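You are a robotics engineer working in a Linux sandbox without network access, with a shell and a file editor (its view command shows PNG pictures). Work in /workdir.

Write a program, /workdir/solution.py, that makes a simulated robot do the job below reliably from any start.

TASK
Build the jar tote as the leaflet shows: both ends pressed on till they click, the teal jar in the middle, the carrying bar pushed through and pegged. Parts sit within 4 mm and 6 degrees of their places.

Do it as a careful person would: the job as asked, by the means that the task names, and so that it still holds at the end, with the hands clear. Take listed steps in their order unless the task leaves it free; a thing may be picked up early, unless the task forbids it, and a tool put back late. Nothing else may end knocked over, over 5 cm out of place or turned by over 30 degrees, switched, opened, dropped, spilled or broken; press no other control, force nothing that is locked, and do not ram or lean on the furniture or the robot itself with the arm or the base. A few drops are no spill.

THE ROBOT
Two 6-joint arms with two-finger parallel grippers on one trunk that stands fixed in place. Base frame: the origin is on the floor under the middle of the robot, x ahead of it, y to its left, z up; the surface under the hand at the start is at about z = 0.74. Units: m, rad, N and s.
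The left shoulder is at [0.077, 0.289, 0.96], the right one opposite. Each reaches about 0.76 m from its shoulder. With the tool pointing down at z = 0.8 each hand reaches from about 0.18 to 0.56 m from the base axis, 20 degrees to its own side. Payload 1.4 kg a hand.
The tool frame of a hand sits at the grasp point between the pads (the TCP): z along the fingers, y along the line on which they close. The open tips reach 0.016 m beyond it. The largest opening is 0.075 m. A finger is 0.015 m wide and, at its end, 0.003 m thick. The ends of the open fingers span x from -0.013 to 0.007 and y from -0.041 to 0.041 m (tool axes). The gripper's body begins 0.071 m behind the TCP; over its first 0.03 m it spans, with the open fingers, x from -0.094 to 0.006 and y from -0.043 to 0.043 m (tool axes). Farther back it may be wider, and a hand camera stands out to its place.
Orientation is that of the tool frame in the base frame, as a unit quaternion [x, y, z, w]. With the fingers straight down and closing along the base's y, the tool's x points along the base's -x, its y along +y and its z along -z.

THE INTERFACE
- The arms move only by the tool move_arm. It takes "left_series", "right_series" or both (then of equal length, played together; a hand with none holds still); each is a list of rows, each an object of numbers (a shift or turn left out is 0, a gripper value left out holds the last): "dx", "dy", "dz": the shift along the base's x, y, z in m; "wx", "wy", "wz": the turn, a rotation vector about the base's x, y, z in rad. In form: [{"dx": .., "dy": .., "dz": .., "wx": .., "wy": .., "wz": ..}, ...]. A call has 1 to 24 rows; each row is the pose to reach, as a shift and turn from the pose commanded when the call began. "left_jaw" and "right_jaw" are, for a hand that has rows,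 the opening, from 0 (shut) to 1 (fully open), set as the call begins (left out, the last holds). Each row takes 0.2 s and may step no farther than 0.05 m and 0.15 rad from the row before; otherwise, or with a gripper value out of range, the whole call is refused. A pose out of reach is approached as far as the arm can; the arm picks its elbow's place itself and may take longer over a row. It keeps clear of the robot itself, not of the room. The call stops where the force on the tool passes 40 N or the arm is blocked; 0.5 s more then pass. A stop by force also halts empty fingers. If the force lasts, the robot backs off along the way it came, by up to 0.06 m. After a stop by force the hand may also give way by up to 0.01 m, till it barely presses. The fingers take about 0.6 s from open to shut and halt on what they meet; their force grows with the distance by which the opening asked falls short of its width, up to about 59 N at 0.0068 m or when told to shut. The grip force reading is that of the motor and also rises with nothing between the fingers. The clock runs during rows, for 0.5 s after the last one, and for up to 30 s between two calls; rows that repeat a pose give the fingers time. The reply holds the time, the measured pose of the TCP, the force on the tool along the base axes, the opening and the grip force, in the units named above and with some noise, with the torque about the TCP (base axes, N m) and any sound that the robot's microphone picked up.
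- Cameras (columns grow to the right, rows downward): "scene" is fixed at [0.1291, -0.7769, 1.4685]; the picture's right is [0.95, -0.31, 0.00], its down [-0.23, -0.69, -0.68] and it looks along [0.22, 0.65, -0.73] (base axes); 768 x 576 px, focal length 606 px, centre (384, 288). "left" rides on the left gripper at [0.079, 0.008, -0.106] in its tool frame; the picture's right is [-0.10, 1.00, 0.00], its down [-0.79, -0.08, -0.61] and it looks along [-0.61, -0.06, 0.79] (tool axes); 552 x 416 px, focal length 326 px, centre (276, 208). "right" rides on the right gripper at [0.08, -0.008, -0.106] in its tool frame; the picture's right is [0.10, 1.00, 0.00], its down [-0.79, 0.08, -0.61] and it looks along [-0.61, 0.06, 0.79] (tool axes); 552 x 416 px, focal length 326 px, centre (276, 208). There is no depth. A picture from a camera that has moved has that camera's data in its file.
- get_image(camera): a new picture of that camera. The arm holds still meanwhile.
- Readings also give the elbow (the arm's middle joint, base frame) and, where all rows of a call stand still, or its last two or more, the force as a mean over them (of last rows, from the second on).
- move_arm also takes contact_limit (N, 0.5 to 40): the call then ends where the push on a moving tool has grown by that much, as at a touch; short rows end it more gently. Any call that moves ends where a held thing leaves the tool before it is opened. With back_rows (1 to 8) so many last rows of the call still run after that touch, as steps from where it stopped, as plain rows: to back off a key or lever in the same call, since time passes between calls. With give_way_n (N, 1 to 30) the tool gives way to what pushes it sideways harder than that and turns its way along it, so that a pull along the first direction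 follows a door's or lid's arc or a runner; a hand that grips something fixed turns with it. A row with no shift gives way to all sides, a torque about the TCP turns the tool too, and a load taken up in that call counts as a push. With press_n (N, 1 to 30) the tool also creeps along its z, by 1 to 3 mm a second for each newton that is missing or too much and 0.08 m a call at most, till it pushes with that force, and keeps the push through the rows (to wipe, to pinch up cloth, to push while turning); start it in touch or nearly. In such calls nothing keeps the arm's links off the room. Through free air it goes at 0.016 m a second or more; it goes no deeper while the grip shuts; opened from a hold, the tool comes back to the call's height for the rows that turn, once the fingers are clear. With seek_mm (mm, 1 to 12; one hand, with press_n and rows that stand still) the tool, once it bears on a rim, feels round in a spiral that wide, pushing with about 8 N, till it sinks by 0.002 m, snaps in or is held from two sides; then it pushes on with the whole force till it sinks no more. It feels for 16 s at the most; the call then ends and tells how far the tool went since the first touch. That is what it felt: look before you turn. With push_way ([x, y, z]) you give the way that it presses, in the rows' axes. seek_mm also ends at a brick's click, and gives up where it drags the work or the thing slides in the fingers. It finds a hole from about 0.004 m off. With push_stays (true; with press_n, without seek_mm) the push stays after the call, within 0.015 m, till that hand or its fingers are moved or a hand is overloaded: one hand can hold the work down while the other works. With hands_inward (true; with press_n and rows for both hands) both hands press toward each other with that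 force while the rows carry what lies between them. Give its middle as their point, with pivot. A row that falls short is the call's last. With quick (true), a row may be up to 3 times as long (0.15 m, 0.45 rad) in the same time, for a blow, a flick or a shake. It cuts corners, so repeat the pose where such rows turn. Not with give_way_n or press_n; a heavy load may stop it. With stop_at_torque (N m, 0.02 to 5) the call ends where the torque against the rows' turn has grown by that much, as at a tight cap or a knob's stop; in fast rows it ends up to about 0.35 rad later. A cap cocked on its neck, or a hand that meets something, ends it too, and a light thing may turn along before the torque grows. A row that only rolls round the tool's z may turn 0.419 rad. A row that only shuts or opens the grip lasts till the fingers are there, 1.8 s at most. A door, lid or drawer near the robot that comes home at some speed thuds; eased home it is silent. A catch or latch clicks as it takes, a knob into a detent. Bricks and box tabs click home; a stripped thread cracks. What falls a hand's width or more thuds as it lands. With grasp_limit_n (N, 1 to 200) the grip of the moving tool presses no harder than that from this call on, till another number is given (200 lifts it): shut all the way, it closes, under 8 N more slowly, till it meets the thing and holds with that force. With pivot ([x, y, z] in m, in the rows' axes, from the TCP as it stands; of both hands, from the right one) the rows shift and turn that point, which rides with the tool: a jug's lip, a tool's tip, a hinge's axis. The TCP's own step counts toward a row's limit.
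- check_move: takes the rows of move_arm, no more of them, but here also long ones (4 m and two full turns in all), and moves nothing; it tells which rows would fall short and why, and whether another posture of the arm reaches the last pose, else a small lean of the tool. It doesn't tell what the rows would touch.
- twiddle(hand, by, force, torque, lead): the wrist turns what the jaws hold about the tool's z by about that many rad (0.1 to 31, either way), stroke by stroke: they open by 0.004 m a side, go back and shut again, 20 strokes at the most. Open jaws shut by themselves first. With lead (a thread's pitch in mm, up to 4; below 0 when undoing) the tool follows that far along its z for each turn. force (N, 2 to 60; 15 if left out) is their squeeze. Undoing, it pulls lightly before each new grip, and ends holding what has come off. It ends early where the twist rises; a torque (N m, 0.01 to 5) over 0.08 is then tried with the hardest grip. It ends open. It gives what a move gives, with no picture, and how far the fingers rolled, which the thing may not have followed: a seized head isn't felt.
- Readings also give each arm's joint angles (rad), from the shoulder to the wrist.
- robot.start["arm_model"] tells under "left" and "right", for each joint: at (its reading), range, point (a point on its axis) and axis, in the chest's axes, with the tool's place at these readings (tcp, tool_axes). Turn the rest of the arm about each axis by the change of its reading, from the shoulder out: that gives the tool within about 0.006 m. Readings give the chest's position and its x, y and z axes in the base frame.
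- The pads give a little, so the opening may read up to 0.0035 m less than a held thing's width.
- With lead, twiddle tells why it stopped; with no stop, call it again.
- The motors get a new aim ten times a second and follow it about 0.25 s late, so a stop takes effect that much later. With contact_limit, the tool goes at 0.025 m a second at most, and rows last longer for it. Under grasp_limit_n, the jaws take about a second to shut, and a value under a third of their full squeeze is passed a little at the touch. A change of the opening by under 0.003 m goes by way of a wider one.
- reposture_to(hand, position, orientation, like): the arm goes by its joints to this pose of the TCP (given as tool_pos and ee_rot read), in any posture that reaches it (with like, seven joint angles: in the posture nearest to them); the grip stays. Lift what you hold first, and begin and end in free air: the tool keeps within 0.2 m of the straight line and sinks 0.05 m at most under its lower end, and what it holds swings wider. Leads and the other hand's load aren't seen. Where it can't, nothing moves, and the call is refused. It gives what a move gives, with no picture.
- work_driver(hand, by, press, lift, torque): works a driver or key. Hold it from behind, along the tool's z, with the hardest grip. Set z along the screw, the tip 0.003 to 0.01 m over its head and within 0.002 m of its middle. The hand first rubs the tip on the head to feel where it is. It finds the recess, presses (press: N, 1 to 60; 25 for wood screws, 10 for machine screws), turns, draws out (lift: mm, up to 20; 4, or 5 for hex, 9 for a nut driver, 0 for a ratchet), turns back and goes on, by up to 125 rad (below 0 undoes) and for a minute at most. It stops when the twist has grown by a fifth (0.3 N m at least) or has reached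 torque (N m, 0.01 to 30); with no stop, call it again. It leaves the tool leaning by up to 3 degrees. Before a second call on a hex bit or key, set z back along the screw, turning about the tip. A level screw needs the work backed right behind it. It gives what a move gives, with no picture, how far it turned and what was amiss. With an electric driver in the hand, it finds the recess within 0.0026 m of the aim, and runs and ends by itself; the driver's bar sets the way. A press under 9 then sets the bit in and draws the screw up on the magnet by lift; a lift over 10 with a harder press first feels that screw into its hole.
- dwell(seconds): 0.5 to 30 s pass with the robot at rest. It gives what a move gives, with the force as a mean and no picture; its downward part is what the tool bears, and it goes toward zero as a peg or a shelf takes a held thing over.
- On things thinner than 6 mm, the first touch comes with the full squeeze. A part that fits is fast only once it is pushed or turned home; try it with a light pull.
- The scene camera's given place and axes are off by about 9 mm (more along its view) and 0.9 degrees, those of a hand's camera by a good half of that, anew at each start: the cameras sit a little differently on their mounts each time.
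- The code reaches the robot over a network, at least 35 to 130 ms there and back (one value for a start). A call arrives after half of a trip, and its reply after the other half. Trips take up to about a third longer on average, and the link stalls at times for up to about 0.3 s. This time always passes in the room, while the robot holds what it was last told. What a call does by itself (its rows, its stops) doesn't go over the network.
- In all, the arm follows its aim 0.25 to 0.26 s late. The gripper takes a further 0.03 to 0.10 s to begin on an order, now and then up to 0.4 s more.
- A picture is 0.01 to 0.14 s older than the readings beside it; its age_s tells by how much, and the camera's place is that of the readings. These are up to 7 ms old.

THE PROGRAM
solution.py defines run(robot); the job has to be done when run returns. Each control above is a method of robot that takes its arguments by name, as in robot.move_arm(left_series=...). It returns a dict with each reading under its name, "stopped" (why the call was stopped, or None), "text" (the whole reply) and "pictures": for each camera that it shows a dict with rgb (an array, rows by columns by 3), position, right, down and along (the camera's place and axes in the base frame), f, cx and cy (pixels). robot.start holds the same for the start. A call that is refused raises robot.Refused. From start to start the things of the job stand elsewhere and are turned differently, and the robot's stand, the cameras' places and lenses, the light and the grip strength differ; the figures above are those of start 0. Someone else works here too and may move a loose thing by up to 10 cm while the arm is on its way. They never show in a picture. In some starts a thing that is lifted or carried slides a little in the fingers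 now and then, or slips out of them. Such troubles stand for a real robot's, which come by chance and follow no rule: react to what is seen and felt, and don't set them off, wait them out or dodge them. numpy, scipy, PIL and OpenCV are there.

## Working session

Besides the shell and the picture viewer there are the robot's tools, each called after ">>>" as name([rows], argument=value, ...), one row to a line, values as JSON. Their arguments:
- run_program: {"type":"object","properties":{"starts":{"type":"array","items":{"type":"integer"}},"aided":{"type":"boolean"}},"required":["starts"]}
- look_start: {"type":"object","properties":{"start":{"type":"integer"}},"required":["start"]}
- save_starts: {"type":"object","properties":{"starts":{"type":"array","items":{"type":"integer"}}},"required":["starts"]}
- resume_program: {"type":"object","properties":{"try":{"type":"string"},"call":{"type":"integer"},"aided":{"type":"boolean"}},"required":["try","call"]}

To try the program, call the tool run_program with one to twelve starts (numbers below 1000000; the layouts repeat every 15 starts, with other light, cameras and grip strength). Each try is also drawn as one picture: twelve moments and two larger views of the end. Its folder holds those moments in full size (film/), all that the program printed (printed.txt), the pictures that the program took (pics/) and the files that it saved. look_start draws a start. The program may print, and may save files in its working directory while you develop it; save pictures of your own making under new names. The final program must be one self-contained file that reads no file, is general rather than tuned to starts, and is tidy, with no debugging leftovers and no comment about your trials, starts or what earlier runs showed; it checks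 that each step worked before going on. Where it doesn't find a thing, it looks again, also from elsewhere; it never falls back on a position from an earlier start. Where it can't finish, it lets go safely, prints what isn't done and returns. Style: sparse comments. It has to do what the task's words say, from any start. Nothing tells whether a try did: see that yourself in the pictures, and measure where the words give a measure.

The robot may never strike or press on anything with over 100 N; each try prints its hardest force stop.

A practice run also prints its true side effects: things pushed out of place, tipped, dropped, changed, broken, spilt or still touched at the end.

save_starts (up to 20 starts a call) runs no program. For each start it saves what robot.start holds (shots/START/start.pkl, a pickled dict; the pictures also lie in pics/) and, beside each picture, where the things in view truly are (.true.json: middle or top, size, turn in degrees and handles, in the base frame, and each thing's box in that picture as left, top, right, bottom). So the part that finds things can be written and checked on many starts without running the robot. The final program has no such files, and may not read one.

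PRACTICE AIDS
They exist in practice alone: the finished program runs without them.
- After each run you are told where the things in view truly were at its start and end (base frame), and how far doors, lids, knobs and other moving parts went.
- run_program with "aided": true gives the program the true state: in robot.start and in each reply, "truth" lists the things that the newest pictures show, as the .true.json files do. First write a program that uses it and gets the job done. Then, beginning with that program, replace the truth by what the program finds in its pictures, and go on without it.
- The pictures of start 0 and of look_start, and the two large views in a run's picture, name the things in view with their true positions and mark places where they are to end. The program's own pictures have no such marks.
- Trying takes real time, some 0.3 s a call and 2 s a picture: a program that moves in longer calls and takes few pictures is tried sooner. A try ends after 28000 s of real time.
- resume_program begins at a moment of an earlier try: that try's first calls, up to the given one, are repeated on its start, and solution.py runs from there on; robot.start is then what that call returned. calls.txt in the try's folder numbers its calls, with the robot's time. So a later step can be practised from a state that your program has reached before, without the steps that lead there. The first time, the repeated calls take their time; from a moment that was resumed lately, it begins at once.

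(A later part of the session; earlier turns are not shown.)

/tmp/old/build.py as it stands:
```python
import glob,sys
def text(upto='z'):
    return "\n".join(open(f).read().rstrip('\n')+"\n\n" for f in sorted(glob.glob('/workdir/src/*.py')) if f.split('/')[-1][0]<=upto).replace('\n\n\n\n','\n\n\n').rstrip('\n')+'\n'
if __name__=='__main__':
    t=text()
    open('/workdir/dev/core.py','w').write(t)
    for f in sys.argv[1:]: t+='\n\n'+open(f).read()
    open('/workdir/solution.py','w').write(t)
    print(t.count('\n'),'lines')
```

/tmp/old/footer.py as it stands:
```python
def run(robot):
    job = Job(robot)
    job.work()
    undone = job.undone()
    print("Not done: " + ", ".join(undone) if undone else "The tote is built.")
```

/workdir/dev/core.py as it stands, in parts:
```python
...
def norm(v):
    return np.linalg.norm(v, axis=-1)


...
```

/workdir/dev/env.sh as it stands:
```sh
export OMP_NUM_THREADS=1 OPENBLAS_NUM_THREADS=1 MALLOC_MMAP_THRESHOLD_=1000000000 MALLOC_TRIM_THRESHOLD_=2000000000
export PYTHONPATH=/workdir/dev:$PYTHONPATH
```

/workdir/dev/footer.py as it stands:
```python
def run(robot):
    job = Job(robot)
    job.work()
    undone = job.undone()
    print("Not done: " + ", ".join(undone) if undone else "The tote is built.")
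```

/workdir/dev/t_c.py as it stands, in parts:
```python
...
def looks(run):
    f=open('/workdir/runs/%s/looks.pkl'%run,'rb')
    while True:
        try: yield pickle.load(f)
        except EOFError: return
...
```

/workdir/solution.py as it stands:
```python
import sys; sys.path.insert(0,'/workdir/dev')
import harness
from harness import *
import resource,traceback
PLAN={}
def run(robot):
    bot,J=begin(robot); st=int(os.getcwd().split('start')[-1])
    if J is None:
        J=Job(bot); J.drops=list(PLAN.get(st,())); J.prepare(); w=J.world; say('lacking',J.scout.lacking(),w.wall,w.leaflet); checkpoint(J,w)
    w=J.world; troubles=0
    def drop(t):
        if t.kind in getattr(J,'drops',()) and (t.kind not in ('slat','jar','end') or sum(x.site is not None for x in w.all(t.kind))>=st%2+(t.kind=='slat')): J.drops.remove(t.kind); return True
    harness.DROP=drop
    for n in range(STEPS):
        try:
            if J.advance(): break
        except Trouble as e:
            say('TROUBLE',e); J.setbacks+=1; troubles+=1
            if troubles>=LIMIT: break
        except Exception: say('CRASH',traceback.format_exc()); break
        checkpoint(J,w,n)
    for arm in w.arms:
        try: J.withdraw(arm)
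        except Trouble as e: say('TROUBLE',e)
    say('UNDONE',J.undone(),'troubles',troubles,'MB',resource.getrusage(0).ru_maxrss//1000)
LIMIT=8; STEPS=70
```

```bash
cd /workdir; cat src/i_skill.py
```

```text
# ---------------------------------------------------------------- taking and fitting

class Fitter:
    def __init__(self, world):
        self.world = world

    def glide(self, arm, goal, pace=0.012, **options):
        arm.drive(arm.straight(arm.pose(), goal, pace), **options)

    def settle(self, arm, goal, within=0.001):
        for _ in range(3):
            if norm(gap(arm.pose(), goal)[:3]) > within:
                self.glide(arm, goal)

    def confirm(self, arm, thing):
        """Whether a hand's camera shows a thing where it is believed to be; None if it is hidden."""
        before, misses = carry(inv(arm.pose()), thing.middle()), thing.misses
        seen = thing in self.world.look(arm.camera, thing)
        trace('confirm', (carry(inv(arm.pose()), thing.middle()) - before) / MM)
        if thing.misses > misses:
            thing.misses += 2
            return False
        return norm(carry(inv(arm.pose()), thing.middle()) - before) < 0.01 if seen else None

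    def clasp(self, arm, thing, grasp):
        world = self.world

        def tool(back=0.0, above=0.0):
            return shifted(thing.pose() @ grasp.take @ pose(-back * EZ), above * EZ)

        if world.other(arm).held is not thing:
            world.park(world.other(arm))
        world.go(arm, arm.solve(tool(BACK, ABOVE)), jaw=grasp.opening)
        hover, looks = arm.pose(), [self.confirm(arm, thing)]
        if False not in looks:
            self.glide(arm, tool(BACK))
            looks.append(self.confirm(arm, thing))
        if False in looks or not any(looks):
            self.glide(arm, hover)
            thing.misses += 2 * (looks == [None, None])
            raise Trouble(f"the {thing.kind} is not where it was")
        self.glide(arm, tool(), 0.006)
        self.settle(arm, tool(), 0.0015)
        trace('at grasp', gap(tool(), arm.pose()))
        arm.grip(0)
        trace('width', arm.opening)
        if abs(arm.opening + 0.001 - grasp.width) > 0.004:
            arm.grip(grasp.opening)
            self.glide(arm, tool(BACK))
            self.glide(arm, hover)
            raise Trouble(f"the fingers missed the {thing.kind}")

    def pick(self, arm, thing, grasp):
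        lift = 0.045 if thing.parent is None else 0.07
        self.clasp(arm, thing, grasp)
        self.seize(arm, thing, grasp)
        if thing.site is None:
            self.glide(arm, shifted(arm.pose(), lift * EZ), 0.008, free=False)
        self.world.look(arm.camera, thing)

    def seize(self, arm, thing, grasp):
        """The fingers have shut on a thing, which centres and squares it between them."""
        belief = self.world.belief
        belief.attach(thing, arm)
        arm.held = thing
        expected = inv(grasp.hold)
        if grasp.tip:
            thing.place = expected
        frame = np.linalg.solve(thing.sway(), adjoint(arm.pose() @ pose(PAD)))
        belief.loosen(thing.slot, frame * doubt((0.5, 3, 4 if grasp.tip else 0.5), (4, 0.7, 4)))
        there = adjoint(pose(-PAD))
        information = there.T @ np.diag(np.array([0, 1, 0, 1, 0, 1]) / doubt(0.25, 0.5) ** 2) @ there
        belief.learn(thing, arm, expected, information)

    def release(self, arm, base):
        """Lets go, opening as wide as there is room for, and takes the hand clear."""
        world, thing = self.world, arm.held
        path = arm.straight(arm.pose(), shifted(arm.pose(), ABOVE * way_out(arm.pose())), 0.006)
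        room = world.clearance(arm, path, arm.opening + 0.016, [thing]).min()
        arm.grip(arm.opening + np.clip(2 * room + 0.012, 0.007, 0.016))
        arm.held = None
        world.belief.attach(thing, base)
        world.belief.loosen(thing.slot, doubt(1, 1))
        self.glide(arm, shifted(arm.pose(), ABOVE * way_out(arm.pose())), 0.006)

    def regrasp(self, arm, sites):
        """Lays the thing in a hand down, or passes it to the other, so that it can then go to one of the sites."""
        world, thing, hold = self.world, arm.held, inv(arm.held.place)
        places, costs = stopovers(world, thing, sites)
        costs = costs[:, None] + laying(world, arm, thing, hold, arm.opening, places)
        cost, *meeting = passing(world, arm, thing, hold, arm.opening, *onward(world, world.other(arm), thing, sites))
        trace('regrasp', cost, costs.min(initial=np.inf), len(places))
        if sites and cost < costs.min(initial=np.inf):
            return self.hand_over(arm, *meeting)
        if np.isinf(costs).all():
            raise Trouble(f"no free spot for the {thing.kind}")
        best, turn = np.unravel_index(costs.argmin(), costs.shape)
        self.set_down(arm, places[best] @ ALIKE[thing.kind][turn])

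    def hand_over(self, giver, q, grasp, turn):
        world, thing, taker = self.world, giver.held, self.world.other(giver)
        world.park(taker)
        world.go(giver, q)
        world.look(giver.camera, thing)
        thing.place = thing.place @ turn
        self.clasp(taker, thing, grasp)
        giver.grip(giver.opening + 0.016)
        giver.held = None
        self.seize(taker, thing, grasp)
        self.glide(giver, giver.pose() @ pose(-(BACK + ABOVE) * EZ), 0.008)
        world.park(giver)
        world.look(taker.camera, thing)

    def set_down(self, arm, place):
        world, thing = self.world, arm.held
        world.park(world.other(arm))
        world.go(arm, arm.solve(shifted(place, ABOVE * EZ) @ inv(thing.place)))
        world.look(arm.camera, thing)
        self.glide(arm, place @ inv(thing.place), 0.006, free=False)
        self.release(arm, None)
        world.belief.loosen(thing.slot, world.slack(thing) / 3)
        world.look(arm.camera, thing)


class Insertion:
    """Takes the thing in a hand to its site and into it."""

    def __init__(self, fitter, arm, site):
        self.fitter, self.world, self.arm, self.site, self.thing = fitter, fitter.world, arm, site, arm.held
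        if self.thing.site is None:
            turn = inv(ALIKE[site.kind][placing(self.world, arm, site).argmin()])
        else:
            turn = straightening(site.kind, inv(site.pose()) @ self.thing.pose())
        self.thing.place = self.thing.place @ turn
        self.planned, self.watcher, self.spoilt = inv(self.thing.place), None, []
        self.seen, self.blind = set(), True
        self.floor, = self.world.all("floor")
        self.gates = self.world.all("end") if site.kind == "bar" else []

    def tool(self, step):
        """Where the tool must be for the thing to be at a step of its way in."""
        spin = yaw_of((self.planned @ self.thing.place)[:3, 0]) if self.thing.kind in ROUND else 0
        return self.site.pose() @ step @ flat(0, 0, 0, spin) @ inv(self.thing.place)

    def aside(self):
        return norm(np.cross(self.site.miss(self.thing, self.site.ready), self.site.way)).max()

    def lag(self, step):
        return (self.site.miss(self.thing, step) @ self.site.way).max()

    def doubt(self):
        base = self.site.base
        keys = carry(inv(base.pose()) @ self.thing.pose(), self.site.keys)
        return unsure(self.world.belief.spread(self.thing, base), keys, self.site.place[:3, :3] @ self.site.way)

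    def rocked(self):
        """How far, at its hole, an end leans at the most."""
        return max((0.146 * abs(end.place[0, 2]) for end in self.gates), default=0)

    def tell(self, word, step):
        trace('  ', word, (self.site.miss(self.thing, step) / MM).round(1).tolist(), 'tilt', (rotvec((inv(self.site.pose() @ step) @ self.thing.pose())[:3, :3]) / DEG).round(1),
              'sd %.2f' % (self.doubt() / MM), [round(e.place[0, 2] * 146, 1) for e in self.gates] or '', 'F', np.round(self.arm.reply[self.arm.hand + '_force'], 1))

    def look(self, camera=None):
        """Where the watching hand misses the thing, the holding one looks too, and takes over if it sees the site."""
        camera, marks = camera or self.watcher or self.arm.camera, {self.site.base, *self.gates}
        self.world.tow_pegs()
        seen = self.world.look(camera, self.thing, *marks)
        if camera is self.watcher and self.thing not in seen:
            self.spoilt = self.spoilt[-2:] + [camera.pose()[:3, 3]]
        if self.thing.misses and self.arm.held and camera is self.watcher:
            own = self.world.look(self.arm.camera, self.thing, *marks)
            self.watcher = camera if marks.isdisjoint(own) else None
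            seen += own
        self.seen.update(seen)
        self.blind = marks.isdisjoint(seen)

    def run(self):
        arm, site, glide = self.arm, self.site, self.fitter.glide
        if self.thing.site is None:
            self.world.go(arm, arm.solve(self.tool(site.hover)))
        self.look(arm.camera)
        self.tell('hover', site.hover)
        if self.thing.misses or site.base.misses:
            self.post_watcher(0)
        self.check()
        glide(arm, self.tool(site.backed(0.009)))
        for attempt in range(6):
            self.look()
            self.post_watcher(attempt)
            self.tell('high', site.backed(0.009))
            self.line_up()
            if self.goes_in():
                return self.let_go()
            glide(arm, self.tool(site.backed(0.009)), 0.004, free=False)
            self.unsettle()
            self.look(arm.camera)
        raise Trouble(f"the {site.name} does not go in")

    def check(self):
        for thing in (self.thing, self.site.base, self.floor):
            if thing.misses > 1:
                raise Trouble(f"the {thing.kind} is not where it was")

    def sighted(self):
        return self.thing in self.seen and not self.blind

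    def post_watcher(self, failures):
        """While it is unsure how the thing lies to its site, the other hand looks from new sides."""
        world, site = self.world, self.site
        for views in range(3):
            unseen = self.thing.misses or site.base.misses or not self.sighted()
            if unseen or self.doubt() > 0.85 * site.play * (1 + views / 5) or (failures % 2 and not views):
                home = self.tool(site.stages[-1][-1])
                sweep = self.arm.solve(np.array([self.tool(site.hover), home, shifted(home, ABOVE * way_out(home))]))
                keys, way = carry(site.pose() @ site.ready, site.keys), site.pose()[:3, :3] @ site.way
                camera = world.watch(world.other(self.arm), self.thing, site.base, keys, way, sweep, spoilt=self.spoilt)
                self.watcher = camera or self.watcher
                self.look()
                self.tell('view', site.backed(0.009))
        self.check()
        if not self.sighted():
            raise Trouble(f"the {site.name} cannot be seen going in")

    def line_up(self):
        arm, site = self.arm, self.site
        for stroke in range(6):
            if stroke:
                self.fitter.glide(arm, self.tool(site.backed(0.005)), 0.004)
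            self.fitter.glide(arm, self.tool(site.ready), 0.003)
            self.tell('near', site.ready)
            if self.aside() < site.play * (1 + stroke / 4):
                self.look()
                self.tell('seen', site.ready)
                if self.aside() < site.play * (1 + stroke / 4):
                    return

    def enter(self):
        """Feeds the thing in, stage by stage; False if it is held up on the way."""
        arm, site, last = self.arm, self.site, self.site.ready
        arm.heard = ""
        for number, stage in enumerate(site.stages):
            steps = [last] + [shifted(step, site.draw() * (number > 0)) for step in stage]
            path = [arm.straight(self.tool(a), self.tool(b), max(0.002, norm(gap(a, b)[:3]) / 10)) for a, b in zip(steps, steps[1:])]
            arm.drive(np.concatenate(path), free=False)
            last = steps[-1]
            self.tell('in', last)
            if site.kind == "end":
                return self.press()
            self.unsettle(gap(steps[0], last)[:3])
            if site.kind == "peg":
                site.base.place, last = site.base.place @ pose(last[0, 3] * EX), shifted(last, -last[0, 3] * EX)
            self.look()
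            self.tell('seen', last)
            lost = site.base.misses or self.thing.misses or (self.gates and self.blind)
            if (np.inf if lost else self.lag(last)) > site.lags[number] or self.rocked() > 0.0045:
                return False
        return True

    def goes_in(self):
        try:
            return self.enter()
        except Trouble:
            if self.arm.opening < 0.004:
                raise
            return False

    def press(self):
        goal = self.tool(np.eye(4))
        point, last = carry(goal, PAD), 0
        for force in (4, 8, 12, 16):
            pushes = np.outer(np.linspace(last, force, 4)[1:], np.r_[-EZ, np.cross(point, -EZ)])
            self.arm.drive(np.repeat(self.arm.solve(goal)[None], 3, 0), pushes, free=False)
            self.tell('press %d' % force, np.eye(4))
            last = force
            if "snap" in self.arm.heard:
                return True
        return False

    def unsettle(self, stroke=np.zeros(3)):
        """A touch may have shifted the floor, mostly along the stroke, and the bar that lies loose in it."""
        along = self.site.pose()[:3, :3] @ stroke * (1, 1, 0)
        along = np.r_[unit(along) * min(0.4 * norm(along), 0.004), 0, 0, 0]
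        self.world.belief.loosen(self.floor.slot, np.c_[np.diag(doubt((1, 1, 0), (0, 0, 0.4))), along])
        for end in self.gates:
            self.world.belief.loosen(end.slot, self.world.slack(end) / 4)
        if self.site.base is not self.floor:
            self.world.belief.loosen(self.site.base.slot, doubt((1.5, 0.4, 0.2), (0.5, 0.05, 0.1)))

    def let_go(self):
        """Leaves the part in its seat, and sees that it stays there."""
        world, arm, thing = self.world, self.arm, self.thing
        self.fitter.glide(arm, arm.pose(), free=False)
        self.fitter.release(arm, self.floor)
        world.seat(thing, self.site)
        self.unsettle()
        self.seen.clear()
        for camera in filter(None, (arm.camera, self.watcher)):
            self.look(camera)
        for watcher in (arm, world.other(arm)):
            if thing.misses:
                world.seat(thing, self.site)
            if thing.misses or thing not in self.seen or not (thing.kind == "bar" or self.site.holds(thing, 2.5 * MM)):
                self.seen.add(world.examine(watcher, thing, *self.gates) and thing)
        trace('left', self.site.offset(thing), thing.misses, thing in self.seen)
        if thing.misses > 1:
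            world.forget(thing)
            raise Trouble(f"the {thing.kind} did not stay in its place")
        if thing.kind != "bar" and not self.site.holds(thing):
            thing.site = None
            raise Trouble(f"the {thing.kind} does not sit well")
```

```bash
cd /workdir/dev; cat harness.py; cat t_c2.py; ls ../runs/036_start242 | head -30
```

```text
"development wrapper: counts calls, logs looks, writes checkpoints"
import core,pickle,time,os,numpy as np
from core import *
np.set_printoptions(precision=2,suppress=True,linewidth=200)
U6=np.repeat([MM,DEG],3)
class Bot:
    def __init__(s,r): s.r=r; s.start=r.start; s.Refused=r.Refused; s.n=0; s.last=r.start; s.t=r.start.get('time',0)
    def __getstate__(s): return dict(n=s.n)
    def __setstate__(s,d): s.__dict__.update(d)
    def __getattr__(s,name):
        if name.startswith('_'): raise AttributeError(name)
        def call(**a):
            r=getattr(s.r,name)(**a); s.n+=1; s.last=r; s.t=r.get('time',s.t)
            if name!='get_image':
                extra=[l for l in r.get('text','').split('\n') if l.split(':')[0] not in r and l.strip() and 'joints allow' not in l]
                new={k:r[k] for k in r if not k.startswith(('left','right','chest')) and k not in ('time','stopped','text','truth','pictures')}
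                if r.get('stopped') or extra or new: say('   >>',r.get('stopped') or '',r.get('heard') or new,extra or '')
            return r
        return call
B=None; LOG=None
def say(*a):
    out=[]
    for x in a:
        if isinstance(x,np.ndarray) and x.shape==(6,): x=np.round(x/U6,1)
        if isinstance(x,float): x='%.4g'%x
        out.append(str(x))
    if out[0] in ('TROUBLE','UNDONE','CRASH'): print(B.n,*[o[:90] if out[0]!='CRASH' else o for o in out],flush=True)
    with open('live.txt','a') as f: print('[%d t%.0f c%.0f]'%(B.n,B.t,time.process_time()),*out,file=f)
core.trace=say
_check=World.check
def check(w,view,camera,things,focus=()):
    e0=inv(camera.pose()); before={t:e0@t.pose() for t in w.things}; m={t:t.misses for t in w.things}
    seen=_check(w,view,camera,things,focus); e=camera.pose()
    p=B.last['pictures'][camera.name]
    pickle.dump(dict(n=B.n,cam=camera.name,jpg=cv2.imencode('.png',p['rgb'],[cv2.IMWRITE_PNG_COMPRESSION,1])[1],f=p['f'],cx=p['cx'],cy=p['cy'],eye=e,truth=B.last.get('truth'),
        things=[(t.kind,before.get(t),inv(e)@t.pose(),'+' if t in seen else '-' if t.misses>m[t] else '?' if t in things else ' ',t in focus) for t in w.things],
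        arms=[(a.opening,inv(e)@a.pose()) for a in w.arms],balls=w.robot_parts(camera,e)[1]),LOG); LOG.flush()
    if focus and len(focus)<5: say('look',camera.name,' '.join(t.kind[:3]+('+' if t in seen else '-' if t.misses>m[t] else '?')+'*'*(t in focus)+('%.2f/%.1f/%d'%t.score if getattr(t,'score',None) else '') for t in things if t in focus or getattr(t,'score',None)))
    for t in things: t.score=None
    return seen
World.check=check
_drive=Arm.drive
def drive(a,path,push=None,free=True,jaw=None):
    r0=a.read.copy(); aim0=a.aim.copy(); q0=a.joints().copy(); tr=a.trail.copy(); ok=_drive(a,path,push,free,jaw)
    with open('drives.pkl','ab') as f: pickle.dump(dict(n=B.n,h=a.hand,q0=q0,r0=r0,aim0=aim0,path=path,push=push,free=free,ok=ok,aim=a.aim,read=a.read,q=a.joints(),held=a.held and a.held.kind,trail=tr,F=a.reply[a.hand+'_force']),f)
    return ok
Arm.drive=drive
DROP=None
_go=World.go
def go(w,arm,goal,jaw=None):
    if arm.held and DROP and DROP(arm.held):
        way=w.route(arm,goal,arm.opening)
        if way is not None:
            path=np.concatenate([arm.line(a,b,last=0.008) for a,b in zip(way[:-1],way[1:])]); k=int(np.random.default_rng(B.n).integers(3,min(len(path),26)))
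            arm.drive(path[:k]); say('DROP',arm.held.kind,k,len(path),arm.held.middle()); arm.grip(arm.opening+.012); arm.grip(0); raise Trouble('dev drop')
    return _go(w,arm,goal,jaw)
World.go=go
def truth_of(kind):
    key={'slat':'slat','end':'tote end','bar':'bar','jar':'jar','teal jar':'jar','peg':'turned'}.get(kind,kind)
    return [t for t in B.last.get('truth') or [] if key in t['name']]
def begin(robot):
    "returns the saved state when resumed"
    global B,LOG
    LOG=open('looks.pkl','wb')
    if robot.start.get('time',1)>0:
        bot,state=pickle.load(open(open('/workdir/dev/resume.txt').read().strip(),'rb')); n=bot.n; bot.__init__(robot); bot.n=n; B=bot; mend(state)
        return B,state
    B=Bot(robot); return B,None
class P(pickle.Pickler):
    def reducer_override(s,o):
        if isinstance(o,Shape):
            for k,v in SHAPES.items():
                if v is o: return shape_of,(k,)
        return NotImplemented
def shape_of(k): return SHAPES[k]
def checkpoint(state,w,label=''):
    for a in w.arms: a.reply={k:v for k,v in a.reply.items() if k!='pictures'}
    with open('ck%d.pkl'%B.n,'wb') as f: P(f).dump((B,state))
    say('== checkpoint',label)
def mend(J):
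    w=J.world; J.prepared=True
    if not hasattr(w,'green'): w.green=J.scout.green
    if not hasattr(J.scout,'area'): J.scout.area=WORK_AREA.copy()
    if not hasattr(J.scout,'mirages'): J.scout.mirages=[]
    for t in w.things:
        if not hasattr(t,'askew'): t.askew=False
        if not hasattr(t,'holes'): t.holes=0
        if not hasattr(t,'clearest'): t.clearest=1
    for a in w.arms:
        if not hasattr(a,'shunned'): a.shunned=[]
def load(run,n):
    J=pickle.load(open('/workdir/runs/%s/ck%d.pkl'%(run,n),'rb'))[1]; mend(J); return J
from t_c import *
for run in sys.argv[1:]:
    tr={}
    LL=list(looks(run))
    for L in LL[-3:]:
        n={}
        for t in L['truth']: n.setdefault(t['name'],[]).append(t)
        for k in n:
            if len(n[k])>=len(tr.get(k,[])): tr[k]=n[k]
    f=tr['tote floor'][0]; F=L['eye']@[t for t in L['things'] if t[0]=='floor'][0][2]; R=F[:3,:3]
    print(run,'yaw',f['yaw'],np.degrees(yaw_of(R[:,0])).round(1))
    for k in ('tote end','carrying bar','turned peg'):
        for t in tr[k]: print('   ',k,((np.array(t['centre'])-f['centre'])@R*1e3).round(1),t['yaw'],t['tilt'],t['size'])
    if len(tr['turned peg'])==2: print('    apart',norm(np.subtract(*[t['centre'] for t in tr['turned peg']]))*500)
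calls.txt
ck112.pkl
ck124.pkl
ck141.pkl
ck154.pkl
ck173.pkl
ck184.pkl
ck203.pkl
ck212.pkl
ck227.pkl
ck237.pkl
ck250.pkl
ck259.pkl
ck27.pkl
ck276.pkl
ck285.pkl
ck316.pkl
ck327.pkl
ck35.pkl
ck383.pkl
ck394.pkl
ck416.pkl
ck427.pkl
ck450.pkl
ck53.pkl
ck63.pkl
ck82.pkl
ck93.pkl
drives.pkl
film
```

```bash
cd /workdir/dev; . ./env.sh; cat > t_fl.py <<'E'
from t_c import *
for run in sys.argv[1:]:
    last=None; first=None
    for L in looks(run):
        f=[t for t in L['truth'] or [] if t['name']=='tote floor']
        if not f: continue
        c=np.array(f[0]['centre']); 
        if first is None: first=c; y0=f[0]['yaw']
        if last is not None and norm(c-last)>0.0015: print(run,L['n'],((c-last)*1e3).round(1),f[0]['yaw'])
        last=c
    print(run,'total',((last-first)*1e3).round(1),y0)
E
python t_fl.py 036_start242; for s in 235 236 237 238 239 240 241 243 244 245 246; do python t_fl.py 036_start$s | tail -1; done
```

```text
036_start242 347 [ 2. 12.  0.] -98.0
036_start242 364 [0. 4. 0.] -99.0
036_start242 total [ 4. 16.  0.] -98.0
036_start235 total [-1.  4.  0.] -91.0
036_start236 total [1. 3. 0.] -97.0
036_start237 total [0. 1. 0.] -113.0
036_start238 total [-1.  0.  0.] -96.0
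036_start239 total [-1.  0.  0.] -90.0
036_start240 total [-2.  1.  0.] -91.0
036_start241 total [0. 1. 0.] -82.0
036_start243 total [0. 1. 0.] -87.0
036_start244 total [0. 0. 0.] -128.0
036_start245 total [0. 1. 0.] 85.0
036_start246 total [-1.  0.  0.] -88.0
```

```bash
cd /workdir; cat src/h_grasp.py
```

```text
# ---------------------------------------------------------------- grasps, and the places where parts go

# The tool's pose in the thing's frame once it is held and as the fingers close, which may tip it.
Grasp = namedtuple("Grasp", "hold take width opening tip cost")
PAD = np.array([-1, 0, 8]) * MM
BACK, ABOVE = 0.025, 0.035


def pinch(point, across, along, lean, width, cost=0.0, tip=0, short=0):
    along = rot(across * lean * DEG) @ along
    hold = pose(np.multiply(point, MM), np.c_[np.cross(across, along), across, along]) @ pose(-PAD - short * MM * EZ)
    take = turned(hold, EX * tip * DEG, np.array([0, 0, 0.018]))
    take = take @ pose(-0.013 * abs(np.sin(tip * DEG)) * EZ)
    opening = min(width + 16 + 14 * abs(np.sin(tip * DEG)), 74)
    return Grasp(hold, take, width * MM, opening * MM, tip, cost + (lean / 60) ** 2 + abs(tip) / 15 + short / 8)


def blind(x, lean):
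    """Whether the hand's camera sees neither shoulder of a slat held like this."""
    return x > np.interp(lean, (-40, -10, 10, 30), (-10, -45, -45, -90))


def make_grasps():
    leans = range(-130, 131, 10)
    sideways = [lean for lean in leans if abs(lean) > 40]
    grasps = {"end": [pinch((0, 0, 163), EX, -EZ, lean, 16, cost=0.3) for lean in leans]
              + [pinch((0, 0, 146), EY, -EZ, lean, 44) for lean in leans]
              + [pinch((0, 0, z), EY, -EZ, lean, 44, short=4) for z in (133, 146, 157) for lean in sideways[::2]]
              + [pinch((0, y, z), EX, -EY, lean, 16, cost=1.5) for y, z in ((48, 8), (25, 90), (14, 130))
                 for lean in (-40, -20, 0, 20, 40)],
              "slat": [pinch((x, 0, 14), EY, -EZ, lean, 12, cost=(x / 80) ** 2 + blind(x, lean), tip=tip)
                       for x in range(-90, 91, 15) for lean in range(-40, 41, 10) for tip in (0, -15, 15, -25, 25, -35, 35)]
              + [pinch((x, -4, 14), EZ, EY, lean, 28, cost=1 + (x / 60) ** 2) for x in range(-90, 91, 30)
                 for lean in (-30, 0, 30)],
              "bar": [pinch((x, 0, 2), EY, -EZ, lean, 16) for x in range(-120, 121, 15) for lean in range(-45, 46, 15)]
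              + [pinch((x, -3, 0), EZ, EY, lean, 16, cost=1) for x in range(-120, 121, 30) for lean in (-30, 0, 30)],
              "jar": [pinch((0, 0, 56), EY, -EZ, lean, 42.4) for lean in leans]
              + [pinch((0, 0, 30), EY, -EZ, lean, 50, cost=1) for lean in leans],
              "peg": [pinch((0, 0, 45), EY, -EZ, lean, 14) for lean in leans]
              + [pinch((0, 0, 45), EY, -EZ, lean, 14, short=4) for lean in sideways]}
    for kind, choice in grasps.items():
        bodies = [(grasp, hand_balls(round(grasp.width / MM))[:-FINGER_BALLS]) for grasp in choice]
        grasps[kind] = [grasp for grasp, balls in bodies
                        if (SHAPES[kind].distance(carry(grasp.hold, balls[:, :3])) > balls[:, 3] + 0.003).all()]
    grasps["teal jar"] = grasps["jar"]
    return grasps


GRASPS = make_grasps()
# The turns that leave a thing as it was.
ALIKE = {kind: np.array([flat(0, 0, 0, yaw * DEG) for yaw in range(0, 360, 15)]) for kind in ROUND}
ALIKE["end"] = ALIKE["jar"][::12]
for name in ("slat", "bar"):
    ALIKE[name] = np.array([turned(np.eye(4), np.pi * axis, SHAPES[name].middle) for axis in (0 * EX, EX, EY, EZ)])


def straightening(kind, T):
    """Of the turns that leave a thing as it was, the one that best undoes the turn of the pose T."""
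    return ALIKE[kind][np.einsum("ab,nba->n", T[:3, :3], ALIKE[kind][:, :3, :3]).argmax()]


# How far a part may stay behind after its stages. One that is well in drops home by itself; a pull might lift the tote.
LAGS = {"slat": (4.5, 7.5, np.inf), "peg": (3.4, 5, np.inf)}


class Site:
    """Where a part goes in its base, and how it gets there against the way.

    It arrives at hover, is lined up at ready till its key points are within play, and goes in by stages.
    It must be held within a span of its length. Snug tells how closely its seat, the goal in the floor, fixes it.
    """

    def __init__(self, name, kind, base, place, keys, play, hover, ready, stages, snug, way=EZ, span=(-150, 150)):
        self.name, self.kind, self.base, self.place, self.goal, self.way = name, kind, base, place, place, way
        self.keys, self.play, self.span = np.array(keys) * MM, play * MM, np.array(span) * MM
        self.ready, self.stages, self.snug = ready, stages, snug
        self.hover, self.lags = self.backed(hover * MM), np.array(LAGS.get(kind, (4.2,) * 3)) * MM

    def pose(self):
        return self.base.pose() @ self.place

    def backed(self, by):
        return shifted(self.ready, by * self.way)

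    def draw(self):
        """The shift that takes a peg, and the bar with it, to its goal."""
        return np.clip((inv(self.base.place @ self.place) @ self.goal)[0, 3], -0.006, 0.006) * EX * (self.kind == "peg")

    def miss(self, thing, step):
        """How far each key point of a thing is from where a step has it, along the site's axes."""
        return carry(inv(self.pose()) @ thing.pose(), self.keys) - carry(step, self.keys)

    def offset(self, thing):
        """The shift of a seated part's middle from its goal, and its turn."""
        middle = pose(thing.shape.middle)
        offset = gap(self.goal @ middle, thing.place @ straightening(self.kind, inv(self.goal) @ thing.place) @ middle)
        return offset * (1, 1, 1, 1, 1, self.kind not in ROUND)

    def holds(self, thing, within=3.5 * MM):
        offset = self.offset(thing)
        return norm(offset[:3]) < within and norm(offset[3:]) < 5 * DEG


def at(x=0.0, y=0.0, z=0.0):
    return pose(np.array([x, y, z]) * MM)


def end_site(floor, side):
    return Site("end", "end", floor, at(115 * side, 0, 12), [(0, -20, 0), (0, 20, 0)], 1, 23, at(z=15), [[at(z=6)]],
                doubt(0.1, 0.05), span=(125, 171))


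def slat_site(floor, side, level):
    """One tenon dips in, the shoulder is drawn against that end, and then the other tenon follows.

    Both come in over the ends' sloping flanks, which lead them into the slots.
    """
    mouth = 58 - 28 * level

    def slant(shift, low, high):
        first, second = (np.array([x, -side * np.interp(z, (-7, -2), (0, 2)), mouth + z]) for x, z in ((107, low), (-107, high)))
        along = unit(first - second)
        across = unit(np.cross(EZ, along))
        return pose(((first + second) / 2 + shift * EX) * MM, np.c_[along, across, np.cross(along, across)])

    stages = [[slant(-3, -2, 14), slant(-3, -9, 9)],
              [slant(3.5, -9, 9), slant(3.5, -9, 2), slant(3, -9, -2), slant(1.5, -13, -13)],
              [at(z=mouth - 18), at(z=-1)]]
    return Site(("lower slat", "upper slat")[level], "slat", floor, at(0, 43.1 * side, 26 + 28 * level),
                [(107, 0, 0), (-107, 0, 0)], 1.6, 15, slant(-3, 5, 20), stages, doubt((0.8, 0.4, 0.15), (1, 0.05, 0.15)))


def jar_site(floor, side):
    kind = "jar" if side else "teal jar"
    return Site(kind, kind, floor, at(68 * side, 0, 12), [(0, 0, 0)], 2, 68, at(z=11), [[at(z=-1)]],
                doubt((1, 1, 0.15), (0.2, 0.2, 90)))


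def circling(first, last, radii, count):
    """Steps from one point to another that wind round the way between them, and end on it."""
    across = np.linalg.svd(np.subtract([last], first))[2][1:]
    turns = 1.1 * np.arange(count)
    rings = np.linspace(*radii, count)[:, None] * np.c_[np.cos(turns), np.sin(turns)] @ across
    return [at(*point) for point in np.linspace(first, last, count) + rings] + [at(*last)]


def bar_site(floor, turn, leg):
    """Through the first end till the bar balances in it, on through the second end, and to the middle if need be.

    The second end rocks back at a touch, and drops over the tip when the circling bar finds its hole.
    """
    place, tip, snug = flat(0, 0, 0.1581, turn), [(147, 0, 0)], doubt((30, 0.6, 0.7), (0.7, 0.15, 0.25))
    if leg == 0:
        return Site("bar's first end", "bar", floor, place @ at(-115), tip, 0.6, 22, at(-159),
                    [[at(-148)], [at(-85)], [at()]], doubt((30, 0.6, 0.7), (0.7, 9, 9)), -EX, (-80, -20))
    if leg == 1:
        stages = [circling((-34, 0, 0), (-33, 0, 0), (0.5, 2.2), 14), circling((-12, 0, 0), (0, 0, 0), (1.2, 1), 14)]
        return Site("bar", "bar", floor, place, tip, 1, 71, at(-44), stages, snug, -EX, (50, 95))
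    return Site("bar", "bar", floor, place, tip, 2, 9, at(-2), [[at()]], snug, -EX, (-70, 70))


def peg_site(bar, side):
    """The peg finds its hole, and draws the bar out a little so that its head passes the end."""
    out = side * np.sign(bar.place[0, 0])
    stages = [circling((0, 0, 20), (0, 0, 16.5), (1, 1), 12), [at(1.5 * out, 0, 18), at(1.5 * out, 0, 10)], [at(z=0.5)]]
    site = Site("peg", "peg", bar, at(132 * out, 0, -14), [(0, 0, 0)], 0.8, 19, at(z=25), stages,
                doubt((30, 0.8, 0.5), (2, 2, 90)))
    site.goal = at(132 * side, 0, 143.5)
    return site


def way_out(tools):
    """The way by which open fingers leave a thing: up, unless one of them lies under it."""
    y, z = tools[..., :3, 1], tools[..., :3, 2]
    return unit(EZ - y * y[..., 2:] - z * abs(y[..., 2:]))


def cramped(spare, room, ease=0.0):
    """The cost of having only so much distance to spare, and only so much room in the joints."""
    costs = 4 * (1 - np.minimum(spare / 0.01, 1)) ** 2 + 2 * (1 - np.minimum(room / 0.25, 1)) ** 2
    return np.where((spare > 0.0015 - ease) & (room > 0.03 - 10 * ease), costs, np.inf)


def strain(world, arm, poses, opening, skip, load=None, beside=None, ease=0.0):
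    """The cost of each row of tool poses: small with room to spare, else infinite.

    The other arm is at rest or at the joint angles beside. The load holds points of the part at a row's last pose.
    """
    q = arm.solve(poses)
    room = arm.room(q).min(1)
    able = np.nonzero(room > 0)[0]
    costs, other = np.full(len(poses), np.inf), world.other(arm)
    for some in np.array_split(able, len(able) // 200 + 1):
        if len(some):
            spare = world.clearance(arm, q[some].reshape(-1, 6), opening, skip,
                                    moved={other: other.rest if beside is None else beside})
            spare = spare.reshape(len(some), -1).min(1)
            balls = arm.balls(q[some, -1], opening)
            if load is not None:
                links = balls[:, :ARM_BALLS]
                spare = np.minimum(spare, (norm(links[:, :, None, :3] - load) - links[..., 3:]).min((1, 2)) - 0.008)
            costs[some] = cramped(spare, room[some], ease) + world.intruding(balls[:, :-FINGER_BALLS]) / 0.012
    return costs


def moving(tools, *shifts):
    """Rows of poses: each tool pose under each of the shifts."""
    poses = np.repeat(tools[:, None], len(shifts), 1)
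    for column, shift in enumerate(shifts):
        poses[:, column, :3, 3] += shift
    return poses


def strains(world, arm, frames, tools, openings, moves, skip, **options):
    """Costs by tool pose, given in a thing's frame, and by frame; moves gives the shifts for tool poses."""
    costs = np.zeros((len(tools), len(frames)))
    for opening in np.unique(openings):
        some, back = np.unique(tools[openings == opening], axis=0, return_inverse=True)
        poses = (frames @ some[:, None]).reshape(-1, 4, 4)
        found = strain(world, arm, moving(poses, *moves(poses)), opening, skip, **options)
        costs[openings == opening] = found.reshape(len(some), -1)[back.ravel()]
    return costs


def taking(world, arm, thing, T, grasps, **options):
    """The costs of taking a thing from the pose T, or from several, by grasp and by turn that leaves it as it was."""
    def moves(tools):
        return -BACK * tools[:, :3, 2], ABOVE * EZ - BACK * tools[:, :3, 2], 0.045 * EZ, 0

    frames = (T[..., None, :, :] @ ALIKE[thing.kind]).reshape(-1, 4, 4)
    costs = strains(world, arm, frames, np.array([grasp.take for grasp in grasps]),
                    np.array([grasp.opening for grasp in grasps]), moves, [thing], **options)
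    stands = (frames[:, 2, 2] > 0.99) & (thing.parent is None)
    return np.where(np.outer([grasp.tip != 0 for grasp in grasps], ~stands), np.inf, costs)


def leaving(world, arm, site, holds, widths, skip=(), ease=0.0):
    T, last = site.pose(), site.stages[-1][-1]
    third = T[:3, :3] @ gap(last, site.hover)[:3] / 3
    costs = np.maximum(
        strains(world, arm, T @ last @ ALIKE[site.kind], holds, widths + 0.006,
                lambda tools: (ABOVE * way_out(tools), third, 0), skip, ease=ease),
        strains(world, arm, T @ site.hover @ ALIKE[site.kind], holds, widths + 0.006, lambda tools: (-third, 0), skip,
                load=carry(T @ site.hover, SHAPES[site.kind].probes), ease=ease))
    tools = ALIKE[site.kind] @ holds[:, None]
    spots = (tools[..., :3, :3] @ PAD + tools[..., :3, 3])[..., SHAPES[site.kind].high.argmax()]
    if site.kind == "bar":
        costs += 1.5 * (tools[..., 0, 0] < 0.5) + (site.span[1] - spots) / 0.05
    return np.where((spots > site.span[0] - 5 * ease) & (spots < site.span[1] + 5 * ease), costs, np.inf)


def placing(world, arm, site):
    """The costs of taking the thing in a hand to a site, for each turn that leaves it as it was."""
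    return leaving(world, arm, site, inv(arm.held.place)[None], np.array([arm.opening]), [arm.held], 0.002)[0]


def onward(world, arm, thing, sites):
    """The best grasps for a hand that is to bring a thing to one of the sites, and their costs."""
    grasps = [grasp for grasp in GRASPS[thing.kind] if not grasp.tip]
    holds, widths = np.array([grasp.hold for grasp in grasps]), np.array([grasp.width for grasp in grasps])
    puts = np.min([np.full(len(grasps), 12.0)] + [leaving(world, arm, site, holds, widths, [thing]).min(1) for site in sites], 0)
    costs = puts + [grasp.cost * (1 + (put == 12)) for grasp, put in zip(grasps, puts)]
    best = np.argsort(costs)[:12]
    return [grasps[i] for i in best], costs[best]


def stopovers(world, thing, sites):
    """Free places where a thing can rest on the table, and the cost of taking it on from each to one of the sites."""
    rests, rng, count = RESTS[thing.kind][:2][::-1 if thing.kind in HOLDERS else 1], world.rng, 3000
    ways = rng.integers(len(rests), size=count)
    spots = rng.uniform((0.25, -0.35, TABLE + 0.003, -np.pi), (0.58, 0.35, TABLE + 0.003, np.pi), (count, 4))
    places = np.array([flat(*spot) @ rests[way] for spot, way in zip(spots, ways)])
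    points = thing.shape.probes @ places[:, :3, :3].transpose(0, 2, 1) + places[:, None, :3, 3]
    spare = world.spare(points.reshape(-1, 3), np.zeros(points[..., 0].size), [thing]).reshape(count, -1).min(1)
    free = np.nonzero((spare > 0.018) & world.bare(points).all(1))[0][:600 // (3 + len(ALIKE[thing.kind]) // 4)]
    costs = np.full(len(free), 20.0)
    for arm in world.arms if len(free) else ():
        grasps, own = onward(world, arm, thing, sites)
        takes = taking(world, arm, thing, places[free], grasps).reshape(len(grasps), len(free), -1)
        costs = np.minimum(costs, (own[:, None] + takes.min(2)).min(0))
    return places[free], costs + 6 * ways[free] * (thing.kind != "bar") + 3 * abs(spots[free, 1])


def laying(world, arm, thing, hold, width, places):
    """The costs of laying a thing down, by place and by turn that leaves it as it was."""
    frames = (places[:, None] @ ALIKE[thing.kind]).reshape(-1, 4, 4)
    return strains(world, arm, frames, hold[None], np.array([width + 0.016]),
                   lambda tools: (0, ABOVE * EZ, ABOVE * way_out(tools)), [thing]).reshape(len(places), len(ALIKE[thing.kind]))


def crowding(thing, hold, width, grasps):
    """The costs of a second hand on a held thing, by grasp and turn, as far as the hands themselves are in the way."""
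    mine, theirs = hand_balls(round(width / MM) + 16), hand_balls(round(max(grasp.opening for grasp in grasps) / MM))
    tools = inv(hold) @ ALIKE[thing.kind] @ np.array([grasp.hold for grasp in grasps])[:, None]
    centres = theirs[:, :3] @ tools[..., :3, :3].swapaxes(-1, -2) + tools[..., None, :3, 3]
    apart = (cdist(centres.reshape(-1, 3), mine[:, :3]) - mine[:, 3]).min(1).reshape(centres.shape[:3])
    return cramped((apart - theirs[:, 3]).min(2) - 0.012, 1)


def passing(world, giver, thing, hold, width, grasps, own):
    """How best to pass a thing to the other hand: the cost, the giver's joint angles, the grasp and its turn."""
    taker, rng, count = world.other(giver), world.rng, 1200
    pairs = (own[:, None] + crowding(thing, hold, width, grasps)).ravel()
    takes = (ALIKE[thing.kind] @ np.array([grasp.hold for grasp in grasps])[:, None]).reshape(-1, 4, 4)
    some = np.argsort(pairs)[:24]
    frames = np.array([pose(middle, rot(rng.normal(size=3) * 0.6) @ rot(EZ * rng.uniform(-np.pi, np.pi))
                            @ giver.chain.home[:3, :3] @ hold[:3, :3].T) @ pose(-thing.shape.middle)
                       for middle in rng.uniform((0.3, -0.15, 0.98), (0.47, 0.15, 1.1), (count, 3))])
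    tools = frames @ hold
    costs = strain(world, giver, moving(tools, 0, -(BACK + ABOVE) * tools[:, :3, 2]), width + 0.016, [thing])
    promise = costs + (pairs[some] + cramped(1, taker.room(taker.solve(frames[:, None] @ takes[some])))).min(1)
    found = [(np.inf, None, None, None)]
    for i in np.argsort(promise)[:min(np.isfinite(promise).sum(), 30)]:
        q = giver.solve(tools[i])
        if world.clearance(giver, q[None], width, load=Thing(thing.kind, thing.shape, inv(hold)), skip=[thing],
                           moved={taker: taker.rest}, lofty=True) > 0.02:
            total = costs[i] + own[:, None] + taking(world, taker, thing, frames[i], grasps, beside=q,
                                                     load=carry(frames[i], thing.shape.probes))
            best, turn = np.unravel_index(total.argmin(), total.shape)
            found.append((total.min() + 3, q, grasps[best], ALIKE[thing.kind][turn]))
    return min(found, key=lambda each: each[0])
```

```bash
cd /workdir/runs/036_start242; awk -F'[][ ]' '$2>=327 && $2<=385' live.txt | cut -c1-220
```

```text
[327 t632 c61] look right flo+0.88/0.7/318 bar+*0.86/0.3/54
[327 t632 c61] hold [-0.1  0.2 -1.3  0.1  0.6  0.2]
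[327 t632 c61] == checkpoint 20
[327 t632 c61] holes 4 [-0.01  0.01  1.  ]
[328 t632 c61] look right flo+*0.89/0.5/52 bar+*0.85/0.3/51 end+*0.90/0.9/185 end+*0.88/0.8/55
[328 t632 c61]    hover [[3.9, -1.4, -2.0]] tilt [ 0.3  0.8 -0.1] sd 0.43 [np.float64(0.5), np.float64(0.0)] F [-0.4 -1.   1.3]
[330 t635 c62] look right flo+*0.83/0.4/278 bar+*0.79/0.4/153 end?* end+*0.95/0.6/88
[330 t635 c62]    high [[-0.4, -2.2, -1.2]] tilt [ 0.   0.6 -0.3] sd 0.43 [np.float64(0.5), np.float64(0.1)] F [-1.7 -1.3 -0.8]
[331 t637 c62]    near [[-3.7, 1.1, -0.7]] tilt [ 0.2  0.4 -0.1] sd 0.53 [np.float64(0.5), np.float64(0.1)] F [-1.6 -2.5  0.3]
[333 t640 c62]    near [[-2.4, -0.8, -0.9]] tilt [ 0.3  0.3 -0.2] sd 0.70 [np.float64(0.5), np.float64(0.1)] F [-3.5 -2.  -1.2]
[334 t640 c62] look right flo+*0.78/0.4/259 bar+*0.74/0.4/152 end?* end+*0.96/0.6/91
[334 t640 c62]    seen [[-0.9, -2.0, -0.8]] tilt [ 0.3  0.3 -0.2] sd 0.41 [np.float64(0.5), np.float64(0.1)] F [-3.5 -2.  -1.2]
[336 t643 c62]    near [[-1.4, -1.3, -0.3]] tilt [-0.1  0.2 -0.3] sd 0.67 [np.float64(0.5), np.float64(0.1)] F [-3.8 -2.3  0. ]
[337 t643 c62]    wide bar 0.74 153 -> 0.91 154 [-0.3  0.9  2.   0.3  0.1  0. ]
[337 t643 c62] look right flo+*0.75/0.5/255 bar+*0.91/0.4/154 end?* end+*0.98/0.6/94
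[337 t643 c62]    seen [[2.4, -2.5, -1.3]] tilt [-0.   0.6 -0.3] sd 1.62 [np.float64(0.5), np.float64(0.1)] F [-3.8 -2.3  0. ]
[339 t647 c62]    near [[-1.0, 0.8, 1.4]] tilt [-0.1 -0.1  0.1] sd 1.65 [np.float64(0.5), np.float64(0.1)] F [-3.  -1.9 -0.1]
[340 t647 c62] look right flo+*0.79/0.5/253 bar+*0.80/0.5/157 end?* end+*0.95/0.6/79
[340 t647 c62]    seen [[1.4, -0.2, 0.8]] tilt [-0.1  0.   0.2] sd 1.21 [np.float64(0.5), np.float64(0.1)] F [-3.  -1.9 -0.1]
[342 t656 c63]    in [[-0.5, 1.4, -1.9]] tilt [0.1 0.  0.3] sd 1.28 [np.float64(0.5), np.float64(0.1)] F [-2.  -1.1  1.4]
[343 t656 c63] look right flo+*0.76/0.4/242 bar+*0.83/0.5/152 end?* end+*0.99/0.7/96
[343 t656 c63]    seen [[0.8, -0.9, -2.0]] tilt [0.2 0.1 0.1] sd 1.15 [np.float64(0.5), np.float64(0.2)] F [-2.  -1.1  1.4]
[346 t668 c63]    in [[-8.2, -0.4, -3.3]] tilt [-0.2  1.8 -0.6] sd 1.44 [np.float64(0.5), np.float64(0.2)] F [ 0.  -1.4  2.5]
[347 t668 c63]    wide bar 0.67 143 -> 0.83 140 [-0.9  1.5 10.5  0.2 -0.1 -0. ]
[347 t668 c63] look right flo+*0.78/0.7/178 bar+*0.83/0.5/140 end?* end+*0.98/0.7/100
[347 t668 c63]    seen [[-8.0, 0.6, -6.8]] tilt [-0.2  2.   0.4] sd 2.87 [np.float64(0.5), np.float64(0.1)] F [ 0.  -1.4  2.5]
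[349 t673 c64] look right flo+*0.82/0.5/265 bar+*0.80/0.5/147 end?* end+*0.97/0.7/72
[350 t673 c64] look right flo+*0.80/0.6/254 bar+*0.92/0.4/155 end?* end+*0.96/0.7/69
[350 t673 c65] watch 138 [0.55 0.55 0.56 0.57]
[353 t680 c65] look left flo+*0.72/0.6/515 bar+*0.75/0.5/51 end+*0.90/0.9/34 end+*0.96/1.0/221
[353 t680 c65]    view [[-5.1, -1.1, 6.7]] tilt [-0.6 -1.8 -0.1] sd 0.27 [np.float64(1.0), np.float64(-0.2)] F [2.5 1.2 0.7]
[353 t680 c65]    high [[-5.1, -1.1, 6.7]] tilt [-0.6 -1.8 -0.1] sd 0.27 [np.float64(1.0), np.float64(-0.2)] F [2.5 1.2 0.7]
[354 t683 c65]    near [[-5.1, -0.8, -2.1]] tilt [ 0.1  0.6 -0.4] sd 0.83 [np.float64(1.0), np.float64(-0.2)] F [-2.3 -2.8 -1.4]
[356 t686 c65]    near [[-0.8, -0.0, -0.7]] tilt [ 0.2  0.2 -0.1] sd 0.91 [np.float64(1.0), np.float64(-0.2)] F [-1.2 -1.7  1.1]
[357 t686 c66] look left flo+*0.72/0.6/504 bar+*0.77/0.6/39 end+*0.93/0.9/28 end+*0.97/1.0/223
[357 t686 c66]    seen [[-0.8, -0.7, -0.0]] tilt [ 0.   0.2 -0.2] sd 0.68 [np.float64(0.5), np.float64(-0.3)] F [-1.2 -1.7  1.1]
[359 t695 c66]    in [[0.2, 0.3, -1.8]] tilt [ 0.3 -0.1  0.3] sd 0.82 [np.float64(0.5), np.float64(-0.3)] F [1.  0.7 4.1]
[360 t695 c66] look left flo+*0.72/0.5/495 bar+*0.70/0.5/39 end+*0.87/0.9/34 end+*0.96/1.0/215
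[360 t695 c66]    seen [[0.9, 0.0, -2.3]] tilt [ 0.3 -0.1  0.3] sd 0.74 [np.float64(1.0), np.float64(-0.3)] F [1.  0.7 4.1]
[363 t708 c66]    in [[-3.9, -0.2, -2.8]] tilt [-0.2  1.  -0.3] sd 1.08 [np.float64(1.0), np.float64(-0.3)] F [2.4 0.6 4.4]
[364 t708 c67]    wide bar 0.56 57 -> 0.85 44 [-2.7 -5.3  5.4 -0.1  0.2  0.3]
[364 t708 c67] look left flo+*0.73/0.5/489 bar+*0.85/0.3/44 end+*0.91/0.9/33 end+*0.91/1.0/221
[364 t708 c67]    seen [[-15.0, -0.6, -2.0]] tilt [-0.2  0.6 -0.2] sd 1.95 [np.float64(0.5), np.float64(-0.5)] F [2.4 0.6 4.4]
[366 t712 c67] look right flo+*0.81/0.5/248 bar+*0.92/0.5/157 end?* end+*0.97/0.6/79
[367 t712 c68] look left flo+*0.72/0.5/512 bar+*0.68/0.5/41 end+*0.90/0.9/33 end+*0.97/1.0/223
[367 t712 c68]    high [[6.7, 1.9, 2.1]] tilt [-0.2 -1.   0.8] sd 0.33 [np.float64(0.2), np.float64(-0.2)] F [2.9 2.7 1.7]
[368 t715 c68]    near [[0.2, 1.7, -1.6]] tilt [ 0.2 -0.   0.3] sd 0.59 [np.float64(0.2), np.float64(-0.2)] F [-5.  -3.4 -2. ]
[370 t718 c68]    near [[-0.4, -0.1, -0.5]] tilt [ 0.2 -0.1  0. ] sd 0.75 [np.float64(0.2), np.float64(-0.2)] F [-5.2 -3.8 -1.5]
[371 t718 c68] look left flo+*0.73/0.5/504 bar+*0.76/0.5/39 end+*0.95/0.9/35 end+*0.96/1.0/225
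[371 t718 c68]    seen [[0.1, -0.5, -0.5]] tilt [-0. -0.  0.] sd 0.57 [np.float64(0.3), np.float64(-0.3)] F [-5.2 -3.8 -1.5]
[373 t727 c68]    in [[0.3, -0.5, -0.5]] tilt [-0.2 -0.1  0.1] sd 0.75 [np.float64(0.3), np.float64(-0.3)] F [1.4 1.5 3.3]
[374 t727 c69] look left flo+*0.75/0.5/501 bar+*0.71/0.4/39 end+*0.90/0.9/36 end+*0.92/1.0/223
[374 t727 c69]    seen [[0.2, 0.1, -0.9]] tilt [-0.1 -0.   0.1] sd 0.69 [np.float64(1.2), np.float64(-0.4)] F [1.4 1.5 3.3]
[377 t739 c69]    in [[-0.9, 0.5, -1.0]] tilt [-0.  0.  0.] sd 1.08 [np.float64(1.2), np.float64(-0.4)] F [ 1.6 -0.1  2.9]
[378 t739 c69] look left flo+*0.73/0.5/507 bar+*0.87/0.4/58 end+*0.89/0.9/33 end+*0.92/1.0/202
[378 t739 c69]    seen [[-1.5, -0.9, -1.4]] tilt [-0.1  0.1 -0.2] sd 0.80 [np.float64(2.2), np.float64(-0.6)] F [ 1.6 -0.1  2.9]
[382 t745 c70] look right flo+*0.82/0.6/83 bar+*0.96/0.8/106 end?* end+*0.97/0.8/165
[383 t745 c70] look left flo+*0.73/0.5/512 bar+*0.80/0.4/89 end+*0.89/0.9/63 end+*0.92/1.0/208
[383 t745 c70] left [ 1.1  0.3 -0.9  0.  -0.1 -0. ] 0 True
[383 t745 c70] == checkpoint 21
[383 t745 c70] holes 4 [-0.  0.  1.]
[383 t745 c70] plan peg 1.72 left [-3.06  0.   47.57] [ 0.77  0.   -0.64] tip 0
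```

```bash
cd /workdir/dev; . ./env.sh; python build.py final; cd ..; awk 'length>130' solution.py | wc -l; grep -n "trace\|tell(\|score\|open(\|pickle\|import\|print" solution.py; cat > dev/t_unused.py <<'E'
import ast,re,collections
t=open('/workdir/solution.py').read(); T=ast.parse(t)
words=collections.Counter(re.findall(r'[A-Za-z_]\w*',t))
for n in ast.walk(T):
    if isinstance(n,(ast.FunctionDef,ast.ClassDef)) and words[n.name]<2: print('def',n.name)
    if isinstance(n,ast.Name) and isinstance(n.ctx,ast.Store) and words[n.id]<2: print('name',n.id,n.lineno)
    if isinstance(n,ast.Attribute) and isinstance(n.ctx,ast.Store) and words[n.attr]<2: print('attr',n.attr,n.lineno)
    if isinstance(n,ast.FunctionDef):
        st={m.id for m in ast.walk(n) if isinstance(m,ast.Name) and isinstance(m.ctx,ast.Store)}|{a.arg for a in n.args.args}
        ld={m.id for m in ast.walk(n) if isinstance(m,ast.Name) and isinstance(m.ctx,ast.Load)}
        for x in st-ld-{'_','self'}: print('local',n.name,x)
    if isinstance(n,(ast.Import,ast.ImportFrom)):
        for a in n.names:
            if words[a.asname or a.name]<2: print('import',a.name)
E
python dev/t_unused.py
```

```text
2590 lines
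4
2:import functools
3:import itertools
4:from collections import namedtuple
6:import cv2
7:import numpy as np
8:from scipy.sparse.csgraph import dijkstra
9:from scipy.spatial import ConvexHull, KDTree
10:from scipy.spatial.distance import cdist
11:from scipy.spatial.transform import Rotation
643:            score = (self.painted(u[:, len(rim):], shape.dot_paint[faces], blur).mean(1) - 0.002 * (draws ** 2).sum(1)
645:            best = draws[np.argsort(-score)[:16]]
702:        if np.trace(squares @ scope) > 2 ** 2:
758:            score, best = rate(at, yaw, blur, 2 * step), []
759:            while len(best) < most and score.max() > 0.12:
760:                best.append(score.argmax())
761:                score[abs(at - at[best[-1]]) + 0.3 * shape.radius * abs(wrap(yaw - yaw[best[-1]], np.pi)) < 0.025] = 0
1235:        return np.sqrt(np.trace(across @ self.belief.spread(thing, camera) @ across.T))
1510:        scores = []
1514:            scores.append(unsure(np.linalg.solve(np.eye(6) + spread @ between, spread), points, way))
1515:        for best in np.argsort(scores)[:3]:
2558:                print(f"Setback: {trouble}.")
2566:                print(f"Setback: {trouble}.")
2590:    print("Not done: " + ", ".join(undone) if undone else "The tote is built.")
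name OTHER 205
```

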